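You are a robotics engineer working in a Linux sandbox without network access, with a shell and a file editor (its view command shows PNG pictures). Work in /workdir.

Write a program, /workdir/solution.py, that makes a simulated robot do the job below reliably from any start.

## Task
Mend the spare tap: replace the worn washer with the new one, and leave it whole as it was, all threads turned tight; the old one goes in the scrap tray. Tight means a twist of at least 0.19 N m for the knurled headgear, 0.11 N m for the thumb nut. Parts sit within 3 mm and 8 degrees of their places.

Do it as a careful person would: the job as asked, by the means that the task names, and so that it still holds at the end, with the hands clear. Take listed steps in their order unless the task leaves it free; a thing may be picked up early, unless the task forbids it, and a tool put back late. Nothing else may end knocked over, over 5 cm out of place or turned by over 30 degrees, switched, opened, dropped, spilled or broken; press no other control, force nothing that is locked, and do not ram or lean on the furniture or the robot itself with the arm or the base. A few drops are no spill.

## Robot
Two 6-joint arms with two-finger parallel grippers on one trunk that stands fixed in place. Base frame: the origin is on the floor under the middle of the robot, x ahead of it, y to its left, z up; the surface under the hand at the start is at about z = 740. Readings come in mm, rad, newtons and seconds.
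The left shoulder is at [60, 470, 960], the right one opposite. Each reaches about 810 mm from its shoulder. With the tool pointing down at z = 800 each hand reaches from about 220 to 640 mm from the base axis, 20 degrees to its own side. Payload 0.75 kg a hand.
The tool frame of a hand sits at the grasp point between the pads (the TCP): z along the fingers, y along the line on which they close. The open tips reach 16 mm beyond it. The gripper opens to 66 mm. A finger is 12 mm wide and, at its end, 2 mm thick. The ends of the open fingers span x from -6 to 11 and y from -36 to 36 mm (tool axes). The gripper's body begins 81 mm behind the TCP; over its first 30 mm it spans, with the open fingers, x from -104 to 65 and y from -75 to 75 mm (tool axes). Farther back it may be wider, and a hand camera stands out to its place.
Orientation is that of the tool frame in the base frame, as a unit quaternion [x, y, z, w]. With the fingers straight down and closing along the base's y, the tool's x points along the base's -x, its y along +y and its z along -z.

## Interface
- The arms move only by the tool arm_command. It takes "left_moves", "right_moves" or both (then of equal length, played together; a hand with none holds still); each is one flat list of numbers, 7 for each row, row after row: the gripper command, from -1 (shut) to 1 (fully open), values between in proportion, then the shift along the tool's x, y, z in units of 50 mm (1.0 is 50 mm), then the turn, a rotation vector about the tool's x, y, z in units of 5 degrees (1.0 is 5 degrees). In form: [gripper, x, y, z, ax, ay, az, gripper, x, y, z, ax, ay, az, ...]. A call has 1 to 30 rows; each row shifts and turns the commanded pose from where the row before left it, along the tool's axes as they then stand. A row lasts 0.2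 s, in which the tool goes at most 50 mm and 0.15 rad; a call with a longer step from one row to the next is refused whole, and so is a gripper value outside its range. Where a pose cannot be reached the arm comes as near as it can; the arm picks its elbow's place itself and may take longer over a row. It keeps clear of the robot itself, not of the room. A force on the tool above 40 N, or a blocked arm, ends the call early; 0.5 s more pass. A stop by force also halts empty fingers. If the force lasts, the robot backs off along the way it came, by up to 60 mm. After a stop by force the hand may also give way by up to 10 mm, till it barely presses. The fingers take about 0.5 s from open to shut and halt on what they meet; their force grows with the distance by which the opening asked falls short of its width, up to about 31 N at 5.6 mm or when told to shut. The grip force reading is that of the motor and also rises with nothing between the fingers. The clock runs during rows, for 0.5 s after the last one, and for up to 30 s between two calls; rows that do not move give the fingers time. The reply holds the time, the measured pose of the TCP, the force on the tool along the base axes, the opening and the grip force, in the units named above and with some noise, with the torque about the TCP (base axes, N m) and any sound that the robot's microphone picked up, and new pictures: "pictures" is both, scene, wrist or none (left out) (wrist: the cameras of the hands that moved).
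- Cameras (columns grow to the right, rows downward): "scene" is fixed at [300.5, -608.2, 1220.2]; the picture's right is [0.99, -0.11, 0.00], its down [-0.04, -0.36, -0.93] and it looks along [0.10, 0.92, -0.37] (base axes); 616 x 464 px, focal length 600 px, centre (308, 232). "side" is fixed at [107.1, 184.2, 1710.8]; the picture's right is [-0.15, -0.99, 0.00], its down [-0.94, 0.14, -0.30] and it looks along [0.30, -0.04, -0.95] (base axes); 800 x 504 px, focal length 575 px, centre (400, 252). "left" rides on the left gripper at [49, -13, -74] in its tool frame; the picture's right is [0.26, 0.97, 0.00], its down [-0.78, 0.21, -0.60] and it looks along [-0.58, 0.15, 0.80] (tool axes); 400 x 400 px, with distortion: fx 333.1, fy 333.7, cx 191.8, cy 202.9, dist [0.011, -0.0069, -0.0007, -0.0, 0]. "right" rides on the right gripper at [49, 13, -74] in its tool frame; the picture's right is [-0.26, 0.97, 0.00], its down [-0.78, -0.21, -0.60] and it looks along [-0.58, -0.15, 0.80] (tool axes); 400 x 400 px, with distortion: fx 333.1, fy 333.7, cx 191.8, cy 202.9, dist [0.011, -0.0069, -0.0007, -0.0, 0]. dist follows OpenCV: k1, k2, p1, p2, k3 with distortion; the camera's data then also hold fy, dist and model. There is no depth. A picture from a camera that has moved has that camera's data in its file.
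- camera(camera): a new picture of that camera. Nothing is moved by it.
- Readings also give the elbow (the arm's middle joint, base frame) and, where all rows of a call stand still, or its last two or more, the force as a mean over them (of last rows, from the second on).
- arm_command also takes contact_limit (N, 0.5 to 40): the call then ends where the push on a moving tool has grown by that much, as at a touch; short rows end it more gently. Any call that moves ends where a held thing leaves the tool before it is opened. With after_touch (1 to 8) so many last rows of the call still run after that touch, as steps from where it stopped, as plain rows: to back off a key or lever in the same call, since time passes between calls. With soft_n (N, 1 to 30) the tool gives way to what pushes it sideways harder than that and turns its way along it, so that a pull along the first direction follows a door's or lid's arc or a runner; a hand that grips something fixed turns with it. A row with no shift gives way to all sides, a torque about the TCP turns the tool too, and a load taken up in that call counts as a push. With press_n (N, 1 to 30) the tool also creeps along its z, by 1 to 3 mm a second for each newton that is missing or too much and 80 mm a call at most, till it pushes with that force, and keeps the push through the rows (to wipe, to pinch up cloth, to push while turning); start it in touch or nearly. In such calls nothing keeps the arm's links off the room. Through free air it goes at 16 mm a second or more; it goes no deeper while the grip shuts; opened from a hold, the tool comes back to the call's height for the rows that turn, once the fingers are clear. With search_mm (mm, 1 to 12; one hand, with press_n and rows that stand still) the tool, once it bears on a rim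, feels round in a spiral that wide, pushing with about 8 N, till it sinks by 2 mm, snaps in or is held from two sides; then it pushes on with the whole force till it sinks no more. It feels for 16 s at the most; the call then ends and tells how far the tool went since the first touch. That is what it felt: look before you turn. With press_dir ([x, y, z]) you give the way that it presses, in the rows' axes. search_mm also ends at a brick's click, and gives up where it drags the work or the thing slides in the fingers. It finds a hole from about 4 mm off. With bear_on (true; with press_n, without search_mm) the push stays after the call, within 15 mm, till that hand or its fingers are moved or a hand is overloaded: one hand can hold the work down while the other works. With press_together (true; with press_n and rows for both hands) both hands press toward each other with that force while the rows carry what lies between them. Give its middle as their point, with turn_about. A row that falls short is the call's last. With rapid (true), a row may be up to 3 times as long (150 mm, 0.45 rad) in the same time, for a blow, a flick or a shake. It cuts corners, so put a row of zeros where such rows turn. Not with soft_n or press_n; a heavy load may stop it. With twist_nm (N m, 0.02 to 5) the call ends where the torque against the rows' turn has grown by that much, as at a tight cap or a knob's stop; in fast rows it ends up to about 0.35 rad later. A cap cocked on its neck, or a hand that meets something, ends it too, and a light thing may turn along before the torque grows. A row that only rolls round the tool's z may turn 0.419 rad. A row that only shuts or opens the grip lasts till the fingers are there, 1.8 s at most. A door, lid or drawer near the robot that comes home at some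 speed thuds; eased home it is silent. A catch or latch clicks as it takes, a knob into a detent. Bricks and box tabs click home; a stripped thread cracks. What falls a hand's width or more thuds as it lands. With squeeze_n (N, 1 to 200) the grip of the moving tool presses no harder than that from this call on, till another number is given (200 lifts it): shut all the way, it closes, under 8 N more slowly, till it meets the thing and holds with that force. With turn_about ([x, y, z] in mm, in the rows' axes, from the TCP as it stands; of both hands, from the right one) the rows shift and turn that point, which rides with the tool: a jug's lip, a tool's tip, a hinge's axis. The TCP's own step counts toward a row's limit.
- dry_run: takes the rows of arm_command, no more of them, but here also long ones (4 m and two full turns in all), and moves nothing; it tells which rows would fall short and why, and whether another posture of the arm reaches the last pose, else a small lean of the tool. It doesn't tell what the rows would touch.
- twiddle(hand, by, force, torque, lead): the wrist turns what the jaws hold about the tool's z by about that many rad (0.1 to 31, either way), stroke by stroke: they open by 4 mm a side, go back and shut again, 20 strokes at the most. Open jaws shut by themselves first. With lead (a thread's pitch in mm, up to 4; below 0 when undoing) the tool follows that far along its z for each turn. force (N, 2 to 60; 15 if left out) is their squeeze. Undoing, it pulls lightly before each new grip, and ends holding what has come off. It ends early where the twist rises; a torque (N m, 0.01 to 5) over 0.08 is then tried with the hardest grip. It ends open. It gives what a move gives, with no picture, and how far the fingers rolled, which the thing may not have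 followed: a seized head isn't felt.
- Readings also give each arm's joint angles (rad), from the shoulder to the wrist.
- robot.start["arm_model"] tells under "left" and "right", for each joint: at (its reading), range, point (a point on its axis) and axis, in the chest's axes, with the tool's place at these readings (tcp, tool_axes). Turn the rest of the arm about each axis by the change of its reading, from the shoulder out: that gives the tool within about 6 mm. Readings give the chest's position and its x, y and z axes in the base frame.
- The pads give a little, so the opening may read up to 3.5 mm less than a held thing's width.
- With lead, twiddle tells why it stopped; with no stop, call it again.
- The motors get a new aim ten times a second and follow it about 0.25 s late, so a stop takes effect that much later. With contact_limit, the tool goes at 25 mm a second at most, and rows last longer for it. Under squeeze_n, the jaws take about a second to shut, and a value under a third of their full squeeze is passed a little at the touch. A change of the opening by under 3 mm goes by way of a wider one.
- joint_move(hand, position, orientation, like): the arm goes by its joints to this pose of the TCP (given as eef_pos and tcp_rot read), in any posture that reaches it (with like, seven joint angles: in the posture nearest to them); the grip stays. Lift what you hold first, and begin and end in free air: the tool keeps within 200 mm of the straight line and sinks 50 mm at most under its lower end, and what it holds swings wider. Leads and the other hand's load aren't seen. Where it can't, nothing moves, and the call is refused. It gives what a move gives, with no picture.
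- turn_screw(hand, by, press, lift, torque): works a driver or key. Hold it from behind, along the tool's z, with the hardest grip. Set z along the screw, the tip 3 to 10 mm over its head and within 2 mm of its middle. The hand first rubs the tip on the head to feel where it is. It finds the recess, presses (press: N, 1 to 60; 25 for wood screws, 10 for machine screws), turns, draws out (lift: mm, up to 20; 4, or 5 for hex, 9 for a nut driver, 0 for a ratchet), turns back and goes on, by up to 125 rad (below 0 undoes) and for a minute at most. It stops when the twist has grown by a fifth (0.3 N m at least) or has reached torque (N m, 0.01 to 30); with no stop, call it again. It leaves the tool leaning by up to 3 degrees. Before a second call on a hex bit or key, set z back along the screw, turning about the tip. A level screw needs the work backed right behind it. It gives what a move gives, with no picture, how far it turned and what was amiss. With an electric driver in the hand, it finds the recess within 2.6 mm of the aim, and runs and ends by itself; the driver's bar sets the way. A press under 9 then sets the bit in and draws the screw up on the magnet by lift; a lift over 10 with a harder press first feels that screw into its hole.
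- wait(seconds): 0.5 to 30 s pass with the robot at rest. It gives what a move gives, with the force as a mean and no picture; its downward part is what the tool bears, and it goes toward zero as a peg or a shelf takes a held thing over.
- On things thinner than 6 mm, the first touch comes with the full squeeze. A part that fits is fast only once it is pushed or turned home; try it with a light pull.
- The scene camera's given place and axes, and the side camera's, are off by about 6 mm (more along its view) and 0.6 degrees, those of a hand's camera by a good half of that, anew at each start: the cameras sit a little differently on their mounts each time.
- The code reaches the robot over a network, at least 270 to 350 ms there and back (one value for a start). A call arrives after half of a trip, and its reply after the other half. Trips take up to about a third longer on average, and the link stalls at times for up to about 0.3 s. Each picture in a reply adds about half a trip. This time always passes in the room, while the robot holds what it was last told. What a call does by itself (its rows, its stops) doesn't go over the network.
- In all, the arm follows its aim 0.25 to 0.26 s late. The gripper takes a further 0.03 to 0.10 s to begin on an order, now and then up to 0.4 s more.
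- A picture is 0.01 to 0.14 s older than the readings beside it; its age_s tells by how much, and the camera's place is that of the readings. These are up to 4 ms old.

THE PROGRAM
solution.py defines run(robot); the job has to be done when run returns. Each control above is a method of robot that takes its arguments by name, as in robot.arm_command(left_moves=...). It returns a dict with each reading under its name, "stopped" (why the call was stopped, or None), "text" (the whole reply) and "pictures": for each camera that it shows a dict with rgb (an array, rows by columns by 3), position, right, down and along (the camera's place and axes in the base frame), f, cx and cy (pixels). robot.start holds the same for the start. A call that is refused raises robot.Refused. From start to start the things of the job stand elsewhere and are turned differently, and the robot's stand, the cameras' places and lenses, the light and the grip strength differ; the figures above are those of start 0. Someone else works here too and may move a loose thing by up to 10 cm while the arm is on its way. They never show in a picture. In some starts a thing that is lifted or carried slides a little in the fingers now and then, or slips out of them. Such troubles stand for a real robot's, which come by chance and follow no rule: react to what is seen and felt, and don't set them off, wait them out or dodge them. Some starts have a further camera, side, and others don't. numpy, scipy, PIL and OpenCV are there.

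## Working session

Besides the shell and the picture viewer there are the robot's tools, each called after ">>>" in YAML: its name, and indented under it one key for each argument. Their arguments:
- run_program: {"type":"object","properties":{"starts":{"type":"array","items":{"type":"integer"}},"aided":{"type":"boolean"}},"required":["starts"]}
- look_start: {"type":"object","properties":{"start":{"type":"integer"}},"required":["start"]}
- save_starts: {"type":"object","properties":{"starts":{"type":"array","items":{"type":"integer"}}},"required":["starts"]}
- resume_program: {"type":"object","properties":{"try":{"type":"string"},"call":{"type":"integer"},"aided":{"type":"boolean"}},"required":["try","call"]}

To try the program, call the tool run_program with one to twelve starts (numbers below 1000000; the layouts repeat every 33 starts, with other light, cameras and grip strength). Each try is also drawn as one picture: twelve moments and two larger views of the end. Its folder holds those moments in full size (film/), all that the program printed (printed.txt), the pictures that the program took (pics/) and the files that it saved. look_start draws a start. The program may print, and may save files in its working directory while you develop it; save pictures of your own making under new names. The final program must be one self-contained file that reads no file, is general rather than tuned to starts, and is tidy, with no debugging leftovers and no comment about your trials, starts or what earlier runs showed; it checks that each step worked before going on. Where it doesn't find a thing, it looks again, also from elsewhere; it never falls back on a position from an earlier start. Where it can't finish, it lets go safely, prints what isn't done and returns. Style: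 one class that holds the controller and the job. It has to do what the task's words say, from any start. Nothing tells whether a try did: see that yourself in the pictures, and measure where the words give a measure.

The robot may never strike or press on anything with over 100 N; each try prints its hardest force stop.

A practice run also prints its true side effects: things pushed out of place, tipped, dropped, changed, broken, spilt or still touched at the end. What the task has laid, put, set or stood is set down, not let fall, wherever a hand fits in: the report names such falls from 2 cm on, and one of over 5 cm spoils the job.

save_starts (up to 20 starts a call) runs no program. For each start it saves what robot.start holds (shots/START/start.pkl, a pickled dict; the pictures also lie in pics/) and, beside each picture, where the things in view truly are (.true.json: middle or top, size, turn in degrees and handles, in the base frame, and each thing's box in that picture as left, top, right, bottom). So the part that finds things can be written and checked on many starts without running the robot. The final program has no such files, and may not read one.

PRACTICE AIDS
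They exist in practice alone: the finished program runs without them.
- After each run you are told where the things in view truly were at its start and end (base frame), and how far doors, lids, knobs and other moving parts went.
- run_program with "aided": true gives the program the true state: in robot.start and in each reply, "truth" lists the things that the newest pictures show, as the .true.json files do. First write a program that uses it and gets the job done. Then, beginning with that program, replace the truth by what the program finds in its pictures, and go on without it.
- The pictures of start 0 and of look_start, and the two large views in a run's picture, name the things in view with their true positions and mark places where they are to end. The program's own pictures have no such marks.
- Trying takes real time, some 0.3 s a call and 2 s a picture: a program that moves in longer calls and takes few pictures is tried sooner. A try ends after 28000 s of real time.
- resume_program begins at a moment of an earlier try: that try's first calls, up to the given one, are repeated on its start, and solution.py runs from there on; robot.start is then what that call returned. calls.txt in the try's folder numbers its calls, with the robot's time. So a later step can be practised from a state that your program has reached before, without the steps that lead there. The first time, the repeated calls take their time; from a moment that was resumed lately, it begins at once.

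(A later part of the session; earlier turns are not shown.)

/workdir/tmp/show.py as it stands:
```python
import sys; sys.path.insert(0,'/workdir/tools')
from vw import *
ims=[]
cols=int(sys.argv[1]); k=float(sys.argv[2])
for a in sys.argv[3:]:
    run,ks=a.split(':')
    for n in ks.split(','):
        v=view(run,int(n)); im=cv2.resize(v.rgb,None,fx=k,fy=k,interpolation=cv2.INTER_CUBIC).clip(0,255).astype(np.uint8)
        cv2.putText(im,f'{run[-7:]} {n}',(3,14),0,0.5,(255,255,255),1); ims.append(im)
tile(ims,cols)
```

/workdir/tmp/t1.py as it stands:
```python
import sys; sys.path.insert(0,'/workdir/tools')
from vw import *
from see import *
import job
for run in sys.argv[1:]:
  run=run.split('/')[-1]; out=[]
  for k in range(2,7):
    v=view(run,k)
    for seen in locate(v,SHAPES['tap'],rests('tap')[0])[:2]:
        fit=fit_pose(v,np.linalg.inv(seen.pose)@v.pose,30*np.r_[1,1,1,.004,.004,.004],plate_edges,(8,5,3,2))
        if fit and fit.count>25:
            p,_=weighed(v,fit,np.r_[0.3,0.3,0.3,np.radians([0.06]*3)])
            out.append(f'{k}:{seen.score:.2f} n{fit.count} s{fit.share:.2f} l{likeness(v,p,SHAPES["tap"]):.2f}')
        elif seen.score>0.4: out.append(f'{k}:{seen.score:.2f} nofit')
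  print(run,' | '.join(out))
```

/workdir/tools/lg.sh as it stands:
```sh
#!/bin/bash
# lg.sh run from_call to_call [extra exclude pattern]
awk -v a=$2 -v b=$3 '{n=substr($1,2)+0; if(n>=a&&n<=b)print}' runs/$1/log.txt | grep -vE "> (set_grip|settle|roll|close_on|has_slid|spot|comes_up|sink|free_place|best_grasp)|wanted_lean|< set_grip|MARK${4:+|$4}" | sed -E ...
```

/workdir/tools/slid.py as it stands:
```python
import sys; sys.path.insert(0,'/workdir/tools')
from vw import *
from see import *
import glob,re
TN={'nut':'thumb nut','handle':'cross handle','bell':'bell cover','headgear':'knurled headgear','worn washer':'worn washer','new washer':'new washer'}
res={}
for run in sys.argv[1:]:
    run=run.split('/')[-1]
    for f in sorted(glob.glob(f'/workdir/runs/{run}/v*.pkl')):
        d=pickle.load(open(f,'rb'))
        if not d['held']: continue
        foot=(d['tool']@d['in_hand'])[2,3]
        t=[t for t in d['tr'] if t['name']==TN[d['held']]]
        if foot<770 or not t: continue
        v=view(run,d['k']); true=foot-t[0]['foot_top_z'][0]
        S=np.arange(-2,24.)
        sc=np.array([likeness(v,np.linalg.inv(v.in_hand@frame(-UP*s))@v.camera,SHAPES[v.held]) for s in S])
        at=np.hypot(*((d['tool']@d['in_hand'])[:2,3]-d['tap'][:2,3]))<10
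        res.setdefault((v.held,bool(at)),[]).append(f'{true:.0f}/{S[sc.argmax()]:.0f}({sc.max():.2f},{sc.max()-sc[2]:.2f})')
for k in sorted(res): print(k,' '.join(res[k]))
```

>>> run_program:
  starts: [10,28,31,27,33,34,35,36,37,38,39,40]
  aided: true

```text
start 10: the program ran to its end; ended at 1162 s after 543 calls; force stops 0; side effects: none; picture: runs/040_start10/film.png
truly, at the start (base frame, mm): new washer middle [348.0, -4.0, 759.0], turned -83.0 degrees; bell cover middle [386.0, 100.0, 838.0], turned -90.0 degrees; cross handle middle [386.0, 100.0, 870.0], turned -90.0 degrees; thumb nut middle [386.0, 100.0, 885.0], turned -90.0 degrees; scrap top [441.0, 265.0, 744.0], turned -88.0 degrees; red tin middle [341.0, -235.0, 763.0], turned 0.0 degrees; yellow tin middle [521.0, -235.0, 763.0], turned 0.0 degrees; tap leaflet middle [629.0, 121.0, 873.0], turned -88.0 degrees; scrap tray middle [441.0, 265.0, 753.0], turned -88.0 degrees; rice rack middle [381.0, -375.0, 755.0], turned -90.0 degrees
truly, at the end (base frame, mm): new washer middle [386.0, 99.0, 817.0], turned -73.0 degrees; bell cover middle [387.0, 99.0, 838.0], turned -90.0 degrees; cross handle middle [386.0, 100.0, 870.0], turned -81.0 degrees; thumb nut middle [386.0, 100.0, 885.0], turned 67.0 degrees; worn washer middle [440.0, 265.0, 763.0], turned -114.0 degrees; scrap top [442.0, 264.0, 744.0], turned -88.0 degrees; scrap tray middle [442.0, 264.0, 753.0], turned -88.0 degrees; long spoon middle [284.0, -451.0, 757.0], turned -90.0 degrees; spoon rest middle [284.0, -448.0, 748.0], turned -90.0 degrees; rice rack middle [381.0, -375.0, 755.0], turned -90.0 degrees; red tin middle [341.0, -235.0, 763.0], turned 0.0 degrees; divider middle [391.0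, -541.0, 755.0], turned -30.0 degrees; tap leaflet middle [629.0, 121.0, 873.0], turned -88.0 degrees; tiffin frame middle [496.0, -450.0, 820.0], turned -90.0 degrees
Setback: the headgear sticks.
The tap is mended.
calls 543 looks 63 clock 1161.8

start 28: the program ran to its end; ended at 1140 s after 517 calls; force stops 0; side effects: none; picture: runs/040_start28/film.png
truly, at the start (base frame, mm): new washer middle [234.0, -61.0, 759.0], turned -117.0 degrees; bell cover middle [336.0, 100.0, 838.0], turned -90.0 degrees; cross handle middle [336.0, 100.0, 870.0], turned -90.0 degrees; thumb nut middle [336.0, 100.0, 885.0], turned -90.0 degrees; scrap top [391.0, 265.0, 744.0], turned -88.0 degrees; red tin middle [291.0, -235.0, 763.0], turned 0.0 degrees; scrap tray middle [391.0, 265.0, 753.0], turned -88.0 degrees; yellow tin middle [471.0, -235.0, 763.0], turned 0.0 degrees; tap leaflet middle [628.0, 54.0, 873.0], turned -93.0 degrees
truly, at the end (base frame, mm): new washer middle [336.0, 99.0, 817.0], turned -9.0 degrees; bell cover middle [336.0, 100.0, 838.0], turned 75.0 degrees; cross handle middle [336.0, 100.0, 870.0], turned -91.0 degrees; thumb nut middle [336.0, 100.0, 885.0], turned 19.0 degrees; worn washer middle [393.0, 261.0, 763.0], turned -67.0 degrees; scrap top [392.0, 264.0, 744.0], turned -88.0 degrees; scrap tray middle [392.0, 264.0, 753.0], turned -88.0 degrees; long spoon middle [234.0, -451.0, 757.0], turned -90.0 degrees; spoon rest middle [234.0, -448.0, 748.0], turned -90.0 degrees; rice rack middle [331.0, -375.0, 755.0], turned -90.0 degrees; divider middle [341.0, -541.0, 755.0], turned -30.0 degrees; red tin middle [291.0, -235.0, 763.0], turned 0.0 degrees; tiffin frame middle [446.0, -450.0, 820.0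], turned -90.0 degrees; yellow tin middle [471.0, -235.0, 763.0], turned 0.0 degrees
The tap is mended.
calls 517 looks 60 clock 1139.4

start 31: the program ran to its end; ended at 1673 s after 796 calls; force stops 0; side effects: none; picture: runs/040_start31/film.png
truly, at the start (base frame, mm): new washer middle [422.0, -42.0, 759.0], turned 52.0 degrees; bell cover middle [336.0, 100.0, 838.0], turned -90.0 degrees; cross handle middle [336.0, 100.0, 870.0], turned -90.0 degrees; thumb nut middle [336.0, 100.0, 885.0], turned -90.0 degrees; scrap top [391.0, 265.0, 744.0], turned -88.0 degrees; red tin middle [291.0, -235.0, 763.0], turned 0.0 degrees; scrap tray middle [391.0, 265.0, 753.0], turned -88.0 degrees; yellow tin middle [471.0, -235.0, 763.0], turned 0.0 degrees; tap leaflet middle [590.0, 105.0, 873.0], turned -85.0 degrees; rice rack middle [331.0, -375.0, 755.0], turned -90.0 degrees
truly, at the end (base frame, mm): new washer middle [336.0, 99.0, 817.0], turned 53.0 degrees; bell cover middle [337.0, 99.0, 838.0], turned 92.0 degrees; cross handle middle [336.0, 100.0, 870.0], turned -99.0 degrees; thumb nut middle [336.0, 100.0, 885.0], turned 44.0 degrees; worn washer middle [390.0, 262.0, 763.0], turned -114.0 degrees; scrap top [392.0, 264.0, 744.0], turned -88.0 degrees; scrap tray middle [392.0, 264.0, 753.0], turned -88.0 degrees; long spoon middle [234.0, -451.0, 757.0], turned -90.0 degrees; spoon rest middle [234.0, -448.0, 748.0], turned -90.0 degrees; rice rack middle [331.0, -375.0, 755.0], turned -90.0 degrees; divider middle [341.0, -541.0, 755.0], turned -30.0 degrees; red tin middle [291.0, -235.0, 763.0], turned 0.0 degrees; tiffin frame middle [446.0, -450.0, 820.0], turned -90.0 degrees; tap leaflet middle [590.0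, 105.0, 873.0], turned -85.0 degrees; yellow tin middle [471.0, -235.0, 763.0], turned 0.0 degrees
Setback: the bell sits badly in the fingers.
Setback: the bell sits badly in the fingers.
Setback: the bell sits badly in the fingers.
Setback: the bell slipped in the fingers.
Setback: the bell sits badly in the fingers.
The tap is mended.
calls 796 looks 122 clock 1672.6

start 27: the program ran to its end; ended at 1085 s after 500 calls; force stops 0; side effects: none; picture: runs/040_start27/film.png
truly, at the start (base frame, mm): new washer middle [370.0, 232.0, 759.0], turned 18.0 degrees; bell cover middle [336.0, 100.0, 838.0], turned -90.0 degrees; cross handle middle [336.0, 100.0, 870.0], turned -90.0 degrees; thumb nut middle [336.0, 100.0, 885.0], turned -90.0 degrees; scrap top [306.0, -60.0, 744.0], turned 146.0 degrees; scrap tray middle [306.0, -60.0, 753.0], turned 146.0 degrees; red tin middle [291.0, -235.0, 763.0], turned 0.0 degrees; yellow tin middle [471.0, -235.0, 763.0], turned 0.0 degrees; tap leaflet middle [636.0, 104.0, 873.0], turned -102.0 degrees
truly, at the end (base frame, mm): new washer middle [336.0, 100.0, 817.0], turned 3.0 degrees; bell cover middle [337.0, 99.0, 838.0], turned -89.0 degrees; cross handle middle [336.0, 100.0, 870.0], turned -82.0 degrees; thumb nut middle [336.0, 100.0, 885.0], turned 55.0 degrees; worn washer middle [304.0, -60.0, 763.0], turned -116.0 degrees; scrap top [306.0, -60.0, 744.0], turned 146.0 degrees; long spoon middle [234.0, -451.0, 757.0], turned -90.0 degrees; spoon rest middle [234.0, -448.0, 748.0], turned -90.0 degrees; rice rack middle [331.0, -375.0, 755.0], turned -90.0 degrees; divider middle [341.0, -541.0, 755.0], turned -30.0 degrees; red tin middle [291.0, -235.0, 763.0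], turned 0.0 degrees; tiffin frame middle [446.0, -450.0, 820.0], turned -90.0 degrees; tap leaflet middle [636.0, 104.0, 873.0], turned -102.0 degrees; yellow tin middle [471.0, -235.0, 763.0], turned 0.0 degrees
The tap is mended.
calls 500 looks 60 clock 1085.0

start 33: the program ran to its end; ended at 1140 s after 516 calls; force stops 0; side effects: none; picture: runs/040_start33/film.png
truly, at the start (base frame, mm): new washer middle [319.0, 146.0, 759.0], turned -176.0 degrees; bell cover middle [436.0, 100.0, 838.0], turned -90.0 degrees; cross handle middle [436.0, 100.0, 870.0], turned -90.0 degrees; thumb nut middle [436.0, 100.0, 885.0], turned -90.0 degrees; scrap top [491.0, 265.0, 744.0], turned -88.0 degrees; red tin middle [391.0, -235.0, 763.0], turned 0.0 degrees; yellow tin middle [571.0, -235.0, 763.0], turned 0.0 degrees; scrap tray middle [491.0, 265.0, 753.0], turned -88.0 degrees; rice rack middle [431.0, -375.0, 755.0], turned -90.0 degrees
truly, at the end (base frame, mm): new washer middle [436.0, 100.0, 817.0], turned -169.0 degrees; bell cover middle [437.0, 99.0, 838.0], turned -95.0 degrees; cross handle middle [436.0, 100.0, 870.0], turned -170.0 degrees; thumb nut middle [436.0, 100.0, 885.0], turned 66.0 degrees; scrap top [494.0, 264.0, 744.0], turned -88.0 degrees; scrap tray middle [494.0, 264.0, 753.0], turned -88.0 degrees; long spoon middle [334.0, -451.0, 757.0], turned -90.0 degrees; spoon rest middle [334.0, -448.0, 748.0], turned -90.0 degrees; rice rack middle [431.0, -375.0, 755.0], turned -90.0 degrees; red tin middle [391.0, -235.0, 763.0], turned 0.0 degrees; divider middle [441.0, -541.0, 755.0], turned -30.0 degrees; tiffin frame middle [546.0, -450.0, 820.0], turned -90.0 degrees
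The tap is mended.
calls 516 looks 60 clock 1140.0

start 34: the program ran to its end; ended at 1116 s after 511 calls; force stops 0; side effects: none; picture: runs/040_start34/film.png
truly, at the start (base frame, mm): new washer middle [454.0, 12.0, 759.0], turned 89.0 degrees; bell cover middle [336.0, 100.0, 838.0], turned -90.0 degrees; cross handle middle [336.0, 100.0, 870.0], turned -90.0 degrees; thumb nut middle [336.0, 100.0, 885.0], turned -90.0 degrees; scrap top [391.0, 265.0, 744.0], turned -88.0 degrees; scrap tray middle [391.0, 265.0, 753.0], turned -88.0 degrees; red tin middle [291.0, -235.0, 763.0], turned 0.0 degrees; yellow tin middle [471.0, -235.0, 763.0], turned 0.0 degrees; tap leaflet middle [633.0, 81.0, 873.0], turned -101.0 degrees; rice rack middle [331.0, -375.0, 755.0], turned -90.0 degrees
truly, at the end (base frame, mm): new washer middle [337.0, 100.0, 817.0], turned 86.0 degrees; bell cover middle [337.0, 99.0, 838.0], turned -89.0 degrees; cross handle middle [336.0, 100.0, 870.0], turned -86.0 degrees; thumb nut middle [336.0, 100.0, 885.0], turned 61.0 degrees; worn washer middle [392.0, 265.0, 763.0], turned -68.0 degrees; scrap top [391.0, 265.0, 744.0], turned -88.0 degrees; scrap tray middle [391.0, 265.0, 753.0], turned -88.0 degrees; long spoon middle [234.0, -451.0, 757.0], turned -90.0 degrees; spoon rest middle [234.0, -448.0, 748.0], turned -90.0 degrees; rice rack middle [331.0, -375.0, 755.0], turned -90.0 degrees; divider middle [341.0, -541.0, 755.0], turned -30.0 degrees; red tin middle [291.0, -235.0, 763.0], turned 0.0 degrees; tiffin frame middle [446.0, -450.0, 820.0], turned -90.0 degrees; tap leaflet middle [633.0, 81.0, 873.0], turned -101.0 degrees; yellow tin middle [471.0, -235.0, 763.0], turned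 0.0 degrees
The tap is mended.
calls 511 looks 60 clock 1116.0

start 35: the program ran to its end; ended at 1090 s after 502 calls; force stops 0; side effects: none; picture: runs/040_start35/film.png
truly, at the start (base frame, mm): new washer middle [243.0, 176.0, 759.0], turned 13.0 degrees; bell cover middle [336.0, 100.0, 838.0], turned -90.0 degrees; cross handle middle [336.0, 100.0, 870.0], turned -90.0 degrees; thumb nut middle [336.0, 100.0, 885.0], turned -90.0 degrees; scrap top [391.0, 265.0, 744.0], turned -88.0 degrees; red tin middle [291.0, -235.0, 763.0], turned 0.0 degrees; scrap tray middle [391.0, 265.0, 753.0], turned -88.0 degrees; yellow tin middle [471.0, -235.0, 763.0], turned 0.0 degrees; tap leaflet middle [671.0, 48.0, 873.0], turned -89.0 degrees
truly, at the end (base frame, mm): new washer middle [336.0, 99.0, 817.0], turned -42.0 degrees; bell cover middle [337.0, 100.0, 838.0], turned -89.0 degrees; cross handle middle [336.0, 100.0, 870.0], turned -85.0 degrees; thumb nut middle [336.0, 100.0, 885.0], turned 60.0 degrees; worn washer middle [392.0, 262.0, 763.0], turned -69.0 degrees; scrap top [392.0, 265.0, 744.0], turned -88.0 degrees; scrap tray middle [392.0, 265.0, 753.0], turned -88.0 degrees; long spoon middle [234.0, -451.0, 757.0], turned -90.0 degrees; spoon rest middle [234.0, -448.0, 748.0], turned -90.0 degrees; rice rack middle [331.0, -375.0, 755.0], turned -90.0 degrees; divider middle [341.0, -541.0, 755.0], turned -30.0 degrees; red tin middle [291.0, -235.0, 763.0], turned 0.0 degrees; tiffin frame middle [446.0, -450.0, 820.0], turned -90.0 degrees; yellow tin middle [471.0, -235.0, 763.0], turned 0.0 degrees
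The tap is mended.
calls 502 looks 60 clock 1090.0

start 36: the program ran to its end; ended at 1078 s after 497 calls; force stops 0; side effects: none; picture: runs/040_start36/film.png
truly, at the start (base frame, mm): new washer middle [255.0, -15.0, 759.0], turned -128.0 degrees; bell cover middle [336.0, 100.0, 838.0], turned -90.0 degrees; cross handle middle [336.0, 100.0, 870.0], turned -90.0 degrees; thumb nut middle [336.0, 100.0, 885.0], turned -90.0 degrees; scrap top [391.0, 265.0, 744.0], turned -88.0 degrees; scrap tray middle [391.0, 265.0, 753.0], turned -88.0 degrees; red tin middle [291.0, -235.0, 763.0], turned 0.0 degrees; yellow tin middle [471.0, -235.0, 763.0], turned 0.0 degrees
truly, at the end (base frame, mm): new washer middle [336.0, 100.0, 817.0], turned -158.0 degrees; bell cover middle [337.0, 100.0, 838.0], turned -89.0 degrees; cross handle middle [336.0, 100.0, 870.0], turned -70.0 degrees; thumb nut middle [336.0, 100.0, 885.0], turned 43.0 degrees; worn washer middle [392.0, 267.0, 763.0], turned -67.0 degrees; scrap top [391.0, 265.0, 744.0], turned -88.0 degrees; scrap tray middle [391.0, 265.0, 753.0], turned -88.0 degrees; long spoon middle [234.0, -451.0, 757.0], turned -90.0 degrees; spoon rest middle [234.0, -448.0, 748.0], turned -90.0 degrees; rice rack middle [331.0, -375.0, 755.0], turned -90.0 degrees; divider middle [341.0, -541.0, 755.0], turned -30.0 degrees; red tin middle [291.0, -235.0, 763.0], turned 0.0 degrees; tiffin frame middle [446.0, -450.0, 820.0], turned -90.0 degrees; yellow tin middle [471.0, -235.0, 763.0], turned 0.0 degrees
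The tap is mended.
calls 497 looks 60 clock 1077.3

start 37: the program ran to its end; ended at 1083 s after 508 calls; force stops 0; side effects: none; picture: runs/040_start37/film.png
truly, at the start (base frame, mm): new washer middle [339.0, 35.0, 759.0], turned 17.0 degrees; bell cover middle [386.0, 150.0, 838.0], turned -90.0 degrees; cross handle middle [386.0, 150.0, 870.0], turned -90.0 degrees; thumb nut middle [386.0, 150.0, 885.0], turned -90.0 degrees; scrap top [441.0, 315.0, 744.0], turned -88.0 degrees; red tin middle [341.0, -185.0, 763.0], turned 0.0 degrees; scrap tray middle [441.0, 315.0, 753.0], turned -88.0 degrees; yellow tin middle [521.0, -185.0, 763.0], turned 0.0 degrees
truly, at the end (base frame, mm): new washer middle [387.0, 150.0, 817.0], turned 31.0 degrees; bell cover middle [387.0, 149.0, 838.0], turned -90.0 degrees; cross handle middle [386.0, 150.0, 870.0], turned -103.0 degrees; thumb nut middle [386.0, 150.0, 885.0], turned 67.0 degrees; worn washer middle [444.0, 312.0, 763.0], turned -68.0 degrees; scrap top [441.0, 315.0, 744.0], turned -88.0 degrees; scrap tray middle [441.0, 315.0, 753.0], turned -88.0 degrees; long spoon middle [284.0, -401.0, 757.0], turned -90.0 degrees; spoon rest middle [284.0, -398.0, 748.0], turned -90.0 degrees; divider middle [391.0, -491.0, 755.0], turned -30.0 degrees; rice rack middle [381.0, -325.0, 755.0], turned -90.0 degrees; tiffin frame middle [496.0, -400.0, 820.0], turned -90.0 degrees; red tin middle [341.0, -185.0, 763.0], turned 0.0 degrees; tap leaflet middle [645.0, 119.0, 873.0], turned -99.0 degrees
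The tap is mended.
calls 508 looks 60 clock 1082.6

start 38: the program ran to its end; ended at 1000 s after 468 calls; force stops 0; side effects: tp worn was dropped, not set down; picture: runs/040_start38/film.png
truly, at the start (base frame, mm): new washer middle [506.0, 80.0, 759.0], turned 0.0 degrees; bell cover middle [336.0, 100.0, 838.0], turned -90.0 degrees; cross handle middle [336.0, 100.0, 870.0], turned -90.0 degrees; thumb nut middle [336.0, 100.0, 885.0], turned -90.0 degrees; scrap top [391.0, 265.0, 744.0], turned -88.0 degrees; scrap tray middle [391.0, 265.0, 753.0], turned -88.0 degrees; red tin middle [291.0, -235.0, 763.0], turned 0.0 degrees; yellow tin middle [471.0, -235.0, 763.0], turned 0.0 degrees; tap leaflet middle [658.0, 104.0, 873.0], turned -84.0 degrees; rice rack middle [331.0, -375.0, 755.0], turned -90.0 degrees
truly, at the end (base frame, mm): new washer middle [506.0, 80.0, 759.0], turned 0.0 degrees; bell cover middle [296.0, 279.0, 760.0], turned -16.0 degrees; cross handle middle [251.0, 238.0, 746.0], turned 26.0 degrees; knurled headgear middle [490.0, 310.0, 778.0], turned 103.0 degrees; thumb nut middle [286.0, 207.0, 748.0], turned 23.0 degrees; worn washer middle [299.0, 224.0, 750.0], turned 140.0 degrees; scrap top [391.0, 265.0, 744.0], turned -88.0 degrees; scrap tray middle [391.0, 265.0, 753.0], turned -88.0 degrees; long spoon middle [234.0, -451.0, 757.0], turned -90.0 degrees; spoon rest middle [234.0, -448.0, 748.0], turned -90.0 degrees; rice rack middle [331.0, -375.0, 755.0], turned -90.0 degrees; divider middle [341.0, -541.0, 755.0], turned -30.0 degrees; red tin middle [291.0, -235.0, 763.0], turned 0.0 degrees; tiffin frame middle [446.0, -450.0, 820.0], turned -90.0 degrees; tap leaflet middle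 [658.0, 104.0, 873.0], turned -84.0 degrees; yellow tin middle [471.0, -235.0, 763.0], turned 0.0 degrees
Setback: the worn washer slipped in the fingers.
Setback: the worn washer is nowhere to be seen.
Setback: the worn washer is nowhere to be seen.
Setback: the worn washer is nowhere to be seen.
Setback: the worn washer is nowhere to be seen.
Setback: the worn washer is nowhere to be seen.
Setback: the worn washer is nowhere to be seen.
Setback: the worn washer is nowhere to be seen.
Stopped because a step keeps failing. Not done: taking off the worn washer, fitting the new washer, fitting the headgear, fitting the bell, fitting the handle, fitting the nut.
calls 468 looks 145 clock 1000.2

start 39: the program ran to its end; ended at 1139 s after 522 calls; force stops 0; side effects: none; picture: runs/040_start39/film.png
truly, at the start (base frame, mm): new washer middle [324.0, 78.0, 759.0], turned 50.0 degrees; bell cover middle [436.0, 100.0, 838.0], turned -90.0 degrees; cross handle middle [436.0, 100.0, 870.0], turned -90.0 degrees; thumb nut middle [436.0, 100.0, 885.0], turned -90.0 degrees; scrap top [491.0, 265.0, 744.0], turned -88.0 degrees; red tin middle [391.0, -235.0, 763.0], turned 0.0 degrees; scrap tray middle [491.0, 265.0, 753.0], turned -88.0 degrees
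truly, at the end (base frame, mm): new washer middle [436.0, 100.0, 817.0], turned 61.0 degrees; bell cover middle [436.0, 99.0, 838.0], turned -90.0 degrees; cross handle middle [436.0, 100.0, 870.0], turned -98.0 degrees; thumb nut middle [436.0, 100.0, 885.0], turned 51.0 degrees; worn washer middle [494.0, 262.0, 763.0], turned -71.0 degrees; scrap top [491.0, 265.0, 744.0], turned -88.0 degrees; scrap tray middle [491.0, 265.0, 753.0], turned -88.0 degrees; long spoon middle [334.0, -451.0, 757.0], turned -90.0 degrees; spoon rest middle [334.0, -448.0, 748.0], turned -90.0 degrees; rice rack middle [431.0, -375.0, 755.0], turned -90.0 degrees; divider middle [441.0, -541.0, 755.0], turned -30.0 degrees; red tin middle [391.0, -235.0, 763.0], turned 0.0 degrees; tiffin frame middle [546.0, -450.0, 820.0], turned -90.0 degrees
Setback: the nut slipped in the fingers.
The tap is mended.
calls 522 looks 64 clock 1138.8

start 40: the program ran to its end; ended at 712 s after 348 calls; force stops 0; side effects: none; picture: runs/040_start40/film.png
truly, at the start (base frame, mm): new washer middle [242.0, -41.0, 759.0], turned -148.0 degrees; bell cover middle [336.0, 100.0, 838.0], turned -90.0 degrees; cross handle middle [336.0, 100.0, 870.0], turned -90.0 degrees; thumb nut middle [336.0, 100.0, 885.0], turned -90.0 degrees; scrap top [391.0, 265.0, 744.0], turned -88.0 degrees; scrap tray middle [391.0, 265.0, 753.0], turned -88.0 degrees; red tin middle [291.0, -235.0, 763.0], turned 0.0 degrees; yellow tin middle [471.0, -235.0, 763.0], turned 0.0 degrees; tap leaflet middle [622.0, 75.0, 873.0], turned -82.0 degrees; rice rack middle [331.0, -375.0, 755.0], turned -90.0 degrees
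truly, at the end (base frame, mm): new washer middle [242.0, -41.0, 759.0], turned -148.0 degrees; bell cover middle [336.0, 100.0, 838.0], turned -90.0 degrees; cross handle middle [336.0, 100.0, 870.0], turned -90.0 degrees; thumb nut middle [336.0, 100.0, 885.0], turned -90.0 degrees; scrap top [391.0, 265.0, 744.0], turned -88.0 degrees; scrap tray middle [391.0, 265.0, 753.0], turned -88.0 degrees; long spoon middle [234.0, -451.0, 757.0], turned -90.0 degrees; spoon rest middle [234.0, -448.0, 748.0], turned -90.0 degrees; rice rack middle [331.0, -375.0, 755.0], turned -90.0 degrees; red tin middle [291.0, -235.0, 763.0], turned 0.0 degrees; divider middle [341.0, -541.0, 755.0], turned -30.0 degrees; tiffin frame middle [446.0, -450.0, 820.0], turned -90.0 degrees; tap leaflet middle [624.0, 76.0, 873.0], turned -82.0 degrees; yellow tin middle [471.0, -235.0, 763.0], turned 0.0 degrees
Setback: the tap is nowhere to be seen.
Setback: the tap is nowhere to be seen.
Setback: the tap is nowhere to be seen.
Setback: the tap is nowhere to be seen.
Setback: the tap is nowhere to be seen.
Setback: the tap is nowhere to be seen.
Setback: the tap is nowhere to be seen.
Setback: the tap is nowhere to be seen.
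Stopped because a step keeps failing. Not done: finding the tap, taking off the nut, taking off the handle, taking off the bell, taking off the headgear, taking off the worn washer, fitting the new washer, fitting the headgear, fitting the bell, fitting the handle, fitting the nut.
calls 348 looks 168 clock 712.3
```

```bash
cd /workdir && python tmp/t1.py runs/040_start40; tools/lg.sh 040_start38 205 225; grep '!!' runs/040_start38/log.txt | cut -c1-260; python tools/slid.py runs/040*; python tmp/show.py 5 0.8 040_start40:3,4,5,9,14 040_start38:25,26,27,28,29
```

```text
040_start40 4:0.26 n49 s0.98 l0.36 | 5:0.22 n32 s1.00 l0.12
205 look 25 worn washer [0. 0.] z58.0 y-90.0 t0
205 > recentre view25
205 < recentre tap [329.48 95.63]
205 < inspect {pose=<[0. 0. 58.] y-0 l[0. 0.]> score=1.00 rise=0} 
205 > reach_for worn washer 58 -0.95
207 move [0.5 -2.32 2.56] <[0.99 0.16 122.44] y-55> j-0.10 F[-2.7 2.8 -1.8] Mz 0.0 w 29.9
208 trim [-0.49 -1.49 1.09] <[1.92 -0.62 121.91] y-54> j-0.09 F[-0.7 0.3 -0.9] Mz 0.05 w 29.9
209 trim [-0.82 -0.41 0.98] <[2.24 -1.63 122.02] y-54> j-0.09 F[0.8 -1. -0.5] Mz 0.05 w 29.9
210 move [-1.2 -0.48 0.2] <[2.63 -1.55 97.8] y-54> j-0.09 F[-1.3 2.1 0.4] Mz -0.02 w 29.9
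211 trim [-0.89 -0.9 0.2] <[2.32 -1.15 97.8] y-54> j-0.09 F[-1.5 0.9 -0.5] Mz -0.01 w 29.9
212 trim [0.24 0.58 0.36] <[1.24 -2.57 97.64] y-54> j-0.09 F[1. -1.1 0.3] Mz 0.03 w 29.9
213 < close_on in_hand [2.87 0.63 39.65] tilt [-0.09 -0.36] part <[-0. 0. 58.] y-0 l[-0. -0.]> w 10.6 
213 > draw_out
214 move [0.11 0.4 2.49] <[1.24 -2.89 105.17] y-54> j-0.10 F[1.7 -1.3 -1.1] Mz -0.03 w 10.6
215 move [0.62 0.34 4.13] <[0.92 -3. 113.5] y-54> j-0.09 F[2.1 -2.8 -1.9] Mz 0.03 w 10.6
216 move [1.31 -0.54 -0.26] <[0.17 -2.07 127.91] y-54> j-0.09 F[-1.1 1.3 -1.7] Mz 0.04 w 10.6
216 > scrap
216 > stand_on tray 4
216 > look_past <[58.46 159.93 43.65] y-33 l[-0.12 -0.35]> wide=True
217 move [0.95 -0.31 3.06] <[-0.53 -1.97 143.56] y-54> j-0.10 F[-0.6 0.9 -2.2] Mz 0.03 w 10.6
218 !! arm_command {'stopped': 'stopped in row 9 (left hand): the held thing left the tool; the commanded pose is now the measured one', 'heard': 'thu
218 X look_past the worn washer slipped in the fingers
218 X stand_on the worn washer slipped in the fingers
218 X scrap the worn washer slipped in the fingers
218 X take_off the worn washer slipped in the fingers
219 look 26 
219 > recover worn washer
219 > back_off
221 move [-0.3 0.3 0.2] <[18.38 98.33 191.19] y-47> j-0.16 F[-5.54 5.63 -1.1] Mz 0.01 w 50.0
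221 > inspect worn washer
222 move [-1.84 1.09 3.85] <[0.33 10.73 121.15] y-83> j-0.60 F[-2.8 4.5 -1.6] Mz 0.01 w 50.0
223 look 27 
223 > recentre view27
223 < recentre tap [329.7 95.66]
223 < inspect {pose=<[0. 0. 58.] y-0 l[0. 0.]> score=0.00 rise=0} 
223 > take_off worn washer
223 > fetch worn washer
223 > approach worn washer
224 > search worn washer
225 move [-0.62 4. 3.61] <[-32.85 41.77 307.27] y-68> j-0.35 F[-3.1 4.9 -2.3] Mz 0.01 w 66.1
[218 513s]            !! arm_command {'stopped': 'stopped in row 9 (left hand): the held thing left the tool; the commanded pose is now the measured one', 'heard': 'thud', 'stopped in row 9 (left hand)': 'the held thing left the tool; the commanded pose is now
('bell', False) 1/7(0.33,0.00) 1/-2(0.64,0.02) 2/1(0.47,0.00) 3/1(0.63,0.03) 2/14(0.32,0.01) 1/1(0.31,0.00) 1/20(0.32,0.10) 1/20(0.33,0.13) 2/17(0.33,0.15) 2/21(0.32,0.14) 1/17(0.32,0.10) 2/17(0.33,0.10) 8/8(0.39,0.22) 1/10(0.33,0.05) -0/1(0.27,0.00) 2/-1(0.53,0.02) -1/0(0.44,0.00) 1/0(0.36,0.00) 1/0(0.55,0.00) 1/-1(0.32,0.02)
('bell', True) 0/0(0.68,0.00) -0/0(0.68,0.00) -1/-1(0.77,0.02) -1/-1(0.61,0.02) 0/-1(0.61,0.02) 0/-1(0.61,0.02) 0/2(0.60,0.07) 0/2(0.60,0.07) 0/2(0.60,0.07) 1/2(0.61,0.07) 1/2(0.61,0.07) 1/2(0.61,0.07) 6/7(0.55,0.29) 6/7(0.55,0.29) 6/7(0.55,0.29) 0/0(0.62,0.00) 1/0(0.75,0.00) 1/0(0.76,0.00) -1/0(0.69,0.00) 3/1(0.78,0.04) -1/-1(0.66,0.01) -0/0(0.81,0.00)
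('handle', False) 1/-2(0.91,0.10) 0/0(0.95,0.00) 1/1(0.96,0.01) 1/0(0.96,0.00) 0/1(0.85,0.02) 0/0(0.97,0.00) 2/-1(0.92,0.04) 1/0(0.95,0.00) 1/0(0.88,0.00) 0/0(0.95,0.00) 0/0(0.95,0.00) 1/1(0.93,0.02) 2/0(0.92,0.00) 1/0(0.96,0.00) 0/-2(0.92,0.10) 0/0(0.95,0.00) 0/-1(0.92,0.00) 0/0(0.95,0.00) -0/-1(0.91,0.01) 1/0(0.95,0.00) 0/0(0.96,0.00)
('handle', True) 1/1(0.97,0.02) -0/-1(0.94,0.04) -0/-1(0.95,0.03) -0/0(0.93,0.00) 1/0(0.92,0.00) 1/0(0.92,0.00) 0/-1(0.94,0.00) 1/0(0.94,0.00) 0/0(0.95,0.00) 0/0(0.96,0.00)
('headgear', False) 0/-1(0.90,0.00) 1/0(0.70,0.00) 1/-2(0.64,0.03) 1/-2(0.77,0.02) 1/-2(0.80,0.01) 0/1(0.85,0.00) 1/-2(0.69,0.00) -1/-2(0.82,0.03) -1/0(0.86,0.00) 5/2(0.76,0.06) 0/-1(0.80,0.00)
('headgear', True) -0/-2(0.77,0.02) 0/0(0.76,0.00) -0/1(0.74,0.01) -0/1(0.68,0.00) 1/-2(0.63,0.00) 0/1(0.70,0.00) 0/0(0.75,0.00) 5/3(0.76,0.09) 2/1(0.69,0.00) 1/0(0.74,0.00) -0/1(0.69,0.00)
('new washer', True) 1/-2(0.52,0.00) -1/-2(0.50,0.01) 0/-2(0.63,0.01) 0/0(0.50,0.00) -0/0(0.49,0.00) -0/-1(0.53,0.01) 0/-2(0.50,0.01) -0/0(0.54,0.00) 1/-2(0.52,0.01) 0/-2(0.49,0.01)
('nut', False) 1/0(0.87,0.00) 2/-1(0.75,0.01) 0/1(0.86,0.04) 2/0(0.88,0.00) 1/2(0.91,0.07) 0/-1(0.86,0.02) 1/0(0.86,0.00) 1/-1(0.87,0.00) 1/1(0.90,0.03) 1/0(0.88,0.00) 0/0(0.90,0.00)
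('nut', True) -0/0(0.80,0.00) -0/1(0.75,0.02) 0/1(0.79,0.00) -0/0(0.76,0.00) 0/0(0.81,0.00) 0/1(0.81,0.05) -1/3(0.80,0.20) 0/0(0.79,0.00) -0/-1(0.77,0.01) 0/1(0.77,0.02)
('worn washer', False) 0/2(0.97,0.03) -1/-2(0.87,0.04) 4/4(0.92,0.02) 0/1(0.96,0.01) -0/1(0.90,0.00) -1/0(0.91,0.00) 1/-1(0.78,0.00) -0/1(0.93,0.00) 1/2(0.94,0.00) 1/-1(0.90,0.00)
```

View /workdir/tmp/a.png

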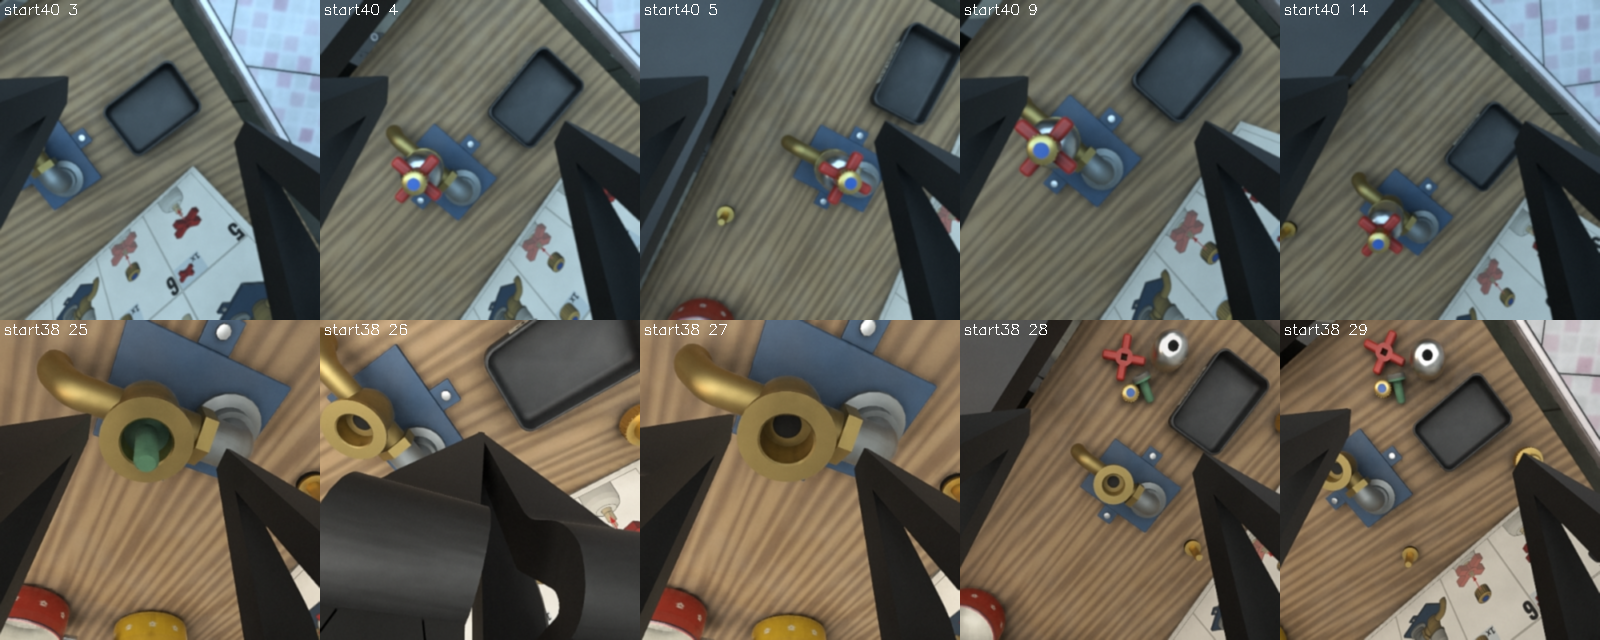

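```bash
cd /workdir && grep -n "X put_on" runs/040_start31/log.txt | head -2; tools/lg.sh 040_start31 335 400 'move|trim|look_past|> ' | head -50; grep "X draw" runs/040_start10/log.txt; awk '/X draw_out/{print NR}' runs/040_start10/log.txt | head -1 | xargs -I{} sh -c 'sed -n "$(({}-14)),$(({}+2))p" runs/040_start10/log.txt' | sed -E 's/ +/ /g' | cut -c1-170
```

```text
876:[376 836s]    X put_on the bell sits badly in the fingers
1009:[435 951s]    X put_on the bell sits badly in the fingers
336 look 40 bell [-52.1 102.5] z0.0 y-10.0 t0
336 < stayed True 
341 look 41 bell [-52.1 102.5] z0.0 y-10.0 t0
344 look 42 bell [-52.2 101.5] z0.0 y-10.0 t0
346 look 43 bell [-50.2 101.4] z25.0 y-10.0 t0
346 < look_at_load view43 in_hand [3.22 -0.23 18.69]
349 look 44 bell [-18.3 203.6] z167.0 y-10.0 t1
349 < look_at_load view44 in_hand [3.22 -0.23 18.69]
355 < sink 2.01 
362 look 45 bell [-53.1 103.5] z0.0 y-10.0 t0
362 < stayed True 
367 look 46 bell [-53.1 103.5] z0.0 y-10.0 t0
370 look 47 bell [-53.1 104.5] z0.0 y-11.0 t0
372 look 48 bell [-51.1 102.5] z25.0 y-11.0 t0
372 < look_at_load view48 in_hand [2.73 -0.08 21.2]
376 look 49 bell [0. 0.] z128.0 y92.0 t1
376 < look_at_load view49 in_hand [2.73 -0.08 21.2]
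376 < recentre tap [324.9 93.48]
376 X offer the bell sits badly in the fingers
376 X put_on the bell sits badly in the fingers
377 look 50 bell [0. 0.] z127.0 y92.0 t1
378 look 51 bell [0. 0.] z127.0 y92.0 t1
378 < look_at_load view51 in_hand [2.73 -0.08 21.2]
382 look 52 bell [-18.4 200.6] z169.0 y-10.0 t1
382 < look_at_load view52 in_hand [2.73 -0.08 21.2]
387 < sink 1.89 
394 look 53 bell [-52.2 102.5] z0.0 y-10.0 t0
394 < stayed True 
398 look 54 bell [-52.2 102.5] z0.0 y-10.0 t0
[190 445s]        X draw_out the headgear sticks
[183 431s] > settle <[-0.47 0.17 98. ] y162 l[0. 0.]> 1.00 1.80 3
[184 433s] · trim [ 0.65 -0.73 -0.69] [-0.51 -0.55 0.01] <[-1.02 0.81 98.69] y162 l[-0.55 0.51]> j5 -2.61 F[-3.9 5.8 -0.8] Mz -0.03 w 51.9
[184 433s] > close_on headgear <[ 0. 0. 76.] y162 l[0. 0.]>
[184 433s] > set_grip 0
[185 434s] < set_grip <[-1.75 -0.18 98.79] y162 l[-0.56 0.52]> j5 -2.61 F[-2.84 3.47 0.01] Mz 0.01 w 37.1
[185 434s] < close_on in_hand [ 1.89 -0.57 22.78] tilt [-0.69 -0.32] part <[ 0. -0. 76.] y162 l[ 0. -0.]> w 37.1 
[185 434s] > comes_up
[186 436s] · trim [ 0.96 -1.03 5.4 ] [-0.13 -0.1 0.01] <[ -2.68 0.81 100.89] y162 l[-0.66 0.65]> j5 -2.61 F[ 2.6 -3.7 -3.2] Mz -0.03 w 37.1
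[187 439s] · trim [ 0.06 -0.33 6.89] [0.14 0.09 0.12] <[ -1.85 0.22 101.4 ] y162 l[-0.47 0.38]> j5 -2.61 F[ 3.6 -5.2 -3.1] Mz 0.0 w 37.1
[188 441s] · trim [ 1.39 -0.93 7.4 ] [-0.13 -0.11 -0.22] <[ -3.1 0.7 102.9] y163 l[-0.67 0.64]> j5 -2.60 F[-0.9 1.3 -3. ] Mz 0.0 w 37.1
[188 441s] < comes_up True 
[188 441s] > draw_out
[189 443s] · move [-0.24 -0.42 5.88] [-0.61 -0.41 -0.01] <[ -1.34 -0. 110.47] y163 l[-0.97 1.12]> j5 -2.60 F[ 3.2 -3.7 -3.4] Mz -0.08 w 37.1
[190 445s] · move [ 0.62 -0.41 8. ] [-0.46 -0.34 -0.04] <[ -2.23 0.05 121.8 ] y163 l[-0.9 0.97]> j5 -2.60 F[ 5.7 -6.1 -3.6] Mz -0.05 w 37.1
[190 445s] X draw_out the headgear sticks
[190 445s] X take_from_tap the headgear sticks
[190 445s] X take_off the headgear sticks
```

>>> save_starts:
  starts: [40,41,42,43,44,45,46,47,48,49,50,51,52,53,54,55,56,57,58,59]

```text
shots/40: start.pkl, pics/000_scene.true.json, pics/000_right.true.json, pics/000_left.true.json, pics/000_side.true.json
shots/41: start.pkl, pics/000_scene.true.json, pics/000_right.true.json, pics/000_left.true.json, pics/000_side.true.json
shots/42: start.pkl, pics/000_scene.true.json, pics/000_right.true.json, pics/000_left.true.json, pics/000_side.true.json
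shots/43: start.pkl, pics/000_scene.true.json, pics/000_right.true.json, pics/000_left.true.json, pics/000_side.true.json
shots/44: start.pkl, pics/000_scene.true.json, pics/000_right.true.json, pics/000_left.true.json, pics/000_side.true.json
shots/45: start.pkl, pics/000_scene.true.json, pics/000_right.true.json, pics/000_left.true.json, pics/000_side.true.json
shots/46: start.pkl, pics/000_scene.true.json, pics/000_right.true.json, pics/000_left.true.json, pics/000_side.true.json
shots/47: start.pkl, pics/000_scene.true.json, pics/000_right.true.json, pics/000_left.true.json, pics/000_side.true.json
shots/48: start.pkl, pics/000_scene.true.json, pics/000_right.true.json, pics/000_left.true.json, pics/000_side.true.json
shots/49: start.pkl, pics/000_scene.true.json, pics/000_right.true.json, pics/000_left.true.json, pics/000_side.true.json
shots/50: start.pkl, pics/000_scene.true.json, pics/000_right.true.json, pics/000_left.true.json, pics/000_side.true.json
shots/51: start.pkl, pics/000_scene.true.json, pics/000_right.true.json, pics/000_left.true.json, pics/000_side.true.json
shots/52: start.pkl, pics/000_scene.true.json, pics/000_right.true.json, pics/000_left.true.json, pics/000_side.true.json
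shots/53: start.pkl, pics/000_scene.true.json, pics/000_right.true.json, pics/000_left.true.json, pics/000_side.true.json
shots/54: start.pkl, pics/000_scene.true.json, pics/000_right.true.json, pics/000_left.true.json, pics/000_side.true.json
shots/55: start.pkl, pics/000_scene.true.json, pics/000_right.true.json, pics/000_left.true.json, pics/000_side.true.json
shots/56: start.pkl, pics/000_scene.true.json, pics/000_right.true.json, pics/000_left.true.json, pics/000_side.true.json
shots/57: start.pkl, pics/000_scene.true.json, pics/000_right.true.json, pics/000_left.true.json, pics/000_side.true.json
shots/58: start.pkl, pics/000_scene.true.json, pics/000_right.true.json, pics/000_left.true.json, pics/000_side.true.json
shots/59: start.pkl, pics/000_scene.true.json, pics/000_right.true.json, pics/000_left.true.json, pics/000_side.true.json
```

>>> save_starts:
  starts: [60,61,62,63,64,65,66,67,68,69,70,71,72,73,74,75,76,77,78,79]

```text
shots/60: start.pkl, pics/000_scene.true.json, pics/000_right.true.json, pics/000_left.true.json, pics/000_side.true.json
shots/61: start.pkl, pics/000_scene.true.json, pics/000_right.true.json, pics/000_left.true.json, pics/000_side.true.json
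shots/62: start.pkl, pics/000_scene.true.json, pics/000_right.true.json, pics/000_left.true.json, pics/000_side.true.json
shots/63: start.pkl, pics/000_scene.true.json, pics/000_right.true.json, pics/000_left.true.json, pics/000_side.true.json
shots/64: start.pkl, pics/000_scene.true.json, pics/000_right.true.json, pics/000_left.true.json, pics/000_side.true.json
shots/65: start.pkl, pics/000_scene.true.json, pics/000_right.true.json, pics/000_left.true.json, pics/000_side.true.json
shots/66: start.pkl, pics/000_scene.true.json, pics/000_right.true.json, pics/000_left.true.json, pics/000_side.true.json
shots/67: start.pkl, pics/000_scene.true.json, pics/000_right.true.json, pics/000_left.true.json, pics/000_side.true.json
shots/68: start.pkl, pics/000_scene.true.json, pics/000_right.true.json, pics/000_left.true.json, pics/000_side.true.json
shots/69: start.pkl, pics/000_scene.true.json, pics/000_right.true.json, pics/000_left.true.json, pics/000_side.true.json
shots/70: start.pkl, pics/000_scene.true.json, pics/000_right.true.json, pics/000_left.true.json, pics/000_side.true.json
shots/71: start.pkl, pics/000_scene.true.json, pics/000_right.true.json, pics/000_left.true.json, pics/000_side.true.json
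shots/72: start.pkl, pics/000_scene.true.json, pics/000_right.true.json, pics/000_left.true.json, pics/000_side.true.json
shots/73: start.pkl, pics/000_scene.true.json, pics/000_right.true.json, pics/000_left.true.json, pics/000_side.true.json
shots/74: start.pkl, pics/000_scene.true.json, pics/000_right.true.json, pics/000_left.true.json, pics/000_side.true.json
shots/75: start.pkl, pics/000_scene.true.json, pics/000_right.true.json, pics/000_left.true.json, pics/000_side.true.json
shots/76: start.pkl, pics/000_scene.true.json, pics/000_right.true.json, pics/000_left.true.json, pics/000_side.true.json
shots/77: start.pkl, pics/000_scene.true.json, pics/000_right.true.json, pics/000_left.true.json, pics/000_side.true.json
shots/78: start.pkl, pics/000_scene.true.json, pics/000_right.true.json, pics/000_left.true.json, pics/000_side.true.json
shots/79: start.pkl, pics/000_scene.true.json, pics/000_right.true.json, pics/000_left.true.json, pics/000_side.true.json
```

>>> save_starts:
  starts: [80,81,82,83,84,85,86,87,88,89,90,91,92,93,94,95,96,97,98,99]

```text
shots/80: start.pkl, pics/000_scene.true.json, pics/000_right.true.json, pics/000_left.true.json, pics/000_side.true.json
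shots/81: start.pkl, pics/000_scene.true.json, pics/000_right.true.json, pics/000_left.true.json, pics/000_side.true.json
shots/82: start.pkl, pics/000_scene.true.json, pics/000_right.true.json, pics/000_left.true.json, pics/000_side.true.json
shots/83: start.pkl, pics/000_scene.true.json, pics/000_right.true.json, pics/000_left.true.json, pics/000_side.true.json
shots/84: start.pkl, pics/000_scene.true.json, pics/000_right.true.json, pics/000_left.true.json, pics/000_side.true.json
shots/85: start.pkl, pics/000_scene.true.json, pics/000_right.true.json, pics/000_left.true.json, pics/000_side.true.json
shots/86: start.pkl, pics/000_scene.true.json, pics/000_right.true.json, pics/000_left.true.json, pics/000_side.true.json
shots/87: start.pkl, pics/000_scene.true.json, pics/000_right.true.json, pics/000_left.true.json, pics/000_side.true.json
shots/88: start.pkl, pics/000_scene.true.json, pics/000_right.true.json, pics/000_left.true.json, pics/000_side.true.json
shots/89: start.pkl, pics/000_scene.true.json, pics/000_right.true.json, pics/000_left.true.json, pics/000_side.true.json
shots/90: start.pkl, pics/000_scene.true.json, pics/000_right.true.json, pics/000_left.true.json, pics/000_side.true.json
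shots/91: start.pkl, pics/000_scene.true.json, pics/000_right.true.json, pics/000_left.true.json, pics/000_side.true.json
shots/92: start.pkl, pics/000_scene.true.json, pics/000_right.true.json, pics/000_left.true.json, pics/000_side.true.json
shots/93: start.pkl, pics/000_scene.true.json, pics/000_right.true.json, pics/000_left.true.json, pics/000_side.true.json
shots/94: start.pkl, pics/000_scene.true.json, pics/000_right.true.json, pics/000_left.true.json, pics/000_side.true.json
shots/95: start.pkl, pics/000_scene.true.json, pics/000_right.true.json, pics/000_left.true.json, pics/000_side.true.json
shots/96: start.pkl, pics/000_scene.true.json, pics/000_right.true.json, pics/000_left.true.json, pics/000_side.true.json
shots/97: start.pkl, pics/000_scene.true.json, pics/000_right.true.json, pics/000_left.true.json, pics/000_side.true.json
shots/98: start.pkl, pics/000_scene.true.json, pics/000_right.true.json, pics/000_left.true.json, pics/000_side.true.json
shots/99: start.pkl, pics/000_scene.true.json, pics/000_right.true.json, pics/000_left.true.json, pics/000_side.true.json
```

```bash
cd /workdir && python - <<'E'
import cv2,numpy as np
ims=[];R=[]
for s in range(100):
    im=cv2.imread(f'shots/{s}/pics/000_left.png'); sm=cv2.GaussianBlur(im[...,::-1].astype(np.float32),(0,0),1.0)
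    L=np.log(sm+6).reshape(-1,3); w=L[:,0]-L[:,2]; t=np.percentile(w,[20,92]).mean()
    med=np.median(sm.reshape(-1,3)[w>t],axis=0)
    R.append((s,med,np.log((med[0]+6)/(med[2]+6)),np.log((med[0]+6)/(med[1]+6)),(w>t).mean()))
    t=cv2.resize(im,(130,130),interpolation=cv2.INTER_AREA); cv2.putText(t,str(s),(2,12),0,0.45,(0,255,255),1); ims.append(t)
cv2.imwrite('tmp/a.png',np.vstack([np.hstack(ims[i:i+10]) for i in range(0,100,10)]))
for name,key in (('r/b',lambda r:r[2]),('r/g',lambda r:r[3]),('g',lambda r:r[1][1])):
    S=sorted(R,key=key); print(name,[f'{r[0]}:{key(r):.2f}' for r in S[:6]+S[48:50]+S[-6:]])
E
grep -E "best_grasp|< close_on" runs/040_start31/log.txt | sed -n '11,18p' | sed -E 's/ +/ /g' | cut -c1-140
```

```text
r/b ['40:0.10', '84:0.27', '31:0.28', '53:0.28', '79:0.28', '69:0.28', '67:0.39', '59:0.40', '54:0.49', '80:0.51', '55:0.51', '75:0.55', '77:0.57', '63:0.57']
r/g ['40:-0.01', '31:0.10', '98:0.11', '69:0.12', '79:0.12', '84:0.12', '7:0.17', '43:0.17', '93:0.24', '46:0.24', '63:0.24', '33:0.25', '75:0.26', '77:0.27']
g ['88:63.70', '75:78.45', '62:85.32', '15:86.40', '14:88.92', '90:94.31', '6:111.75', '77:112.44', '78:139.22', '39:140.86', '65:141.02', '20:142.31', '10:143.17', '35:153.12']
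[128 306s] < close_on in_hand [ 2.04 0.11 20.34] tilt [ 0.07 -0.05] part <[ 0. -0. 78.] y-0 l[-0. -0.]> w 46.8 
[154 365s] < close_on in_hand [ 0.6 -0.26 28.48] tilt [0.19 0.03] part <[ 0. -0. 70.] y155 l[-0. 0.]> w 37.4 
[159 377s] < close_on in_hand [ 1.62 -0.16 25.3 ] tilt [-0.43 -0.07] part <[-0. 0. 71.67] y155 l[-0. -0.]> w 37.1 
[164 389s] < close_on in_hand [ 0.7 -0.12 25.95] tilt [-0.43 -0.05] part <[ 0. -0. 73.33] y155 l[0. 0.]> w 37.1 
[170 403s] < close_on in_hand [ 0.41 -0.18 22.32] tilt [-0.64 0.09] part <[ 0. 0. 75.] y156 l[-0. 0.]> w 37.4 
[175 416s] < close_on in_hand [ 1.1 -0.22 22.7 ] tilt [-1.08 0.23] part <[ 0. -0. 76.] y156 l[ 0. -0.]> w 37.2 
[198 463s] < close_on in_hand [ 2.78 0.68 40.12] tilt [-0.09 -0.11] part <[ 0. 0. 58.] y-0 l[-0. -0.]> w 10.6 
[219 506s] > best_grasp new washer
```

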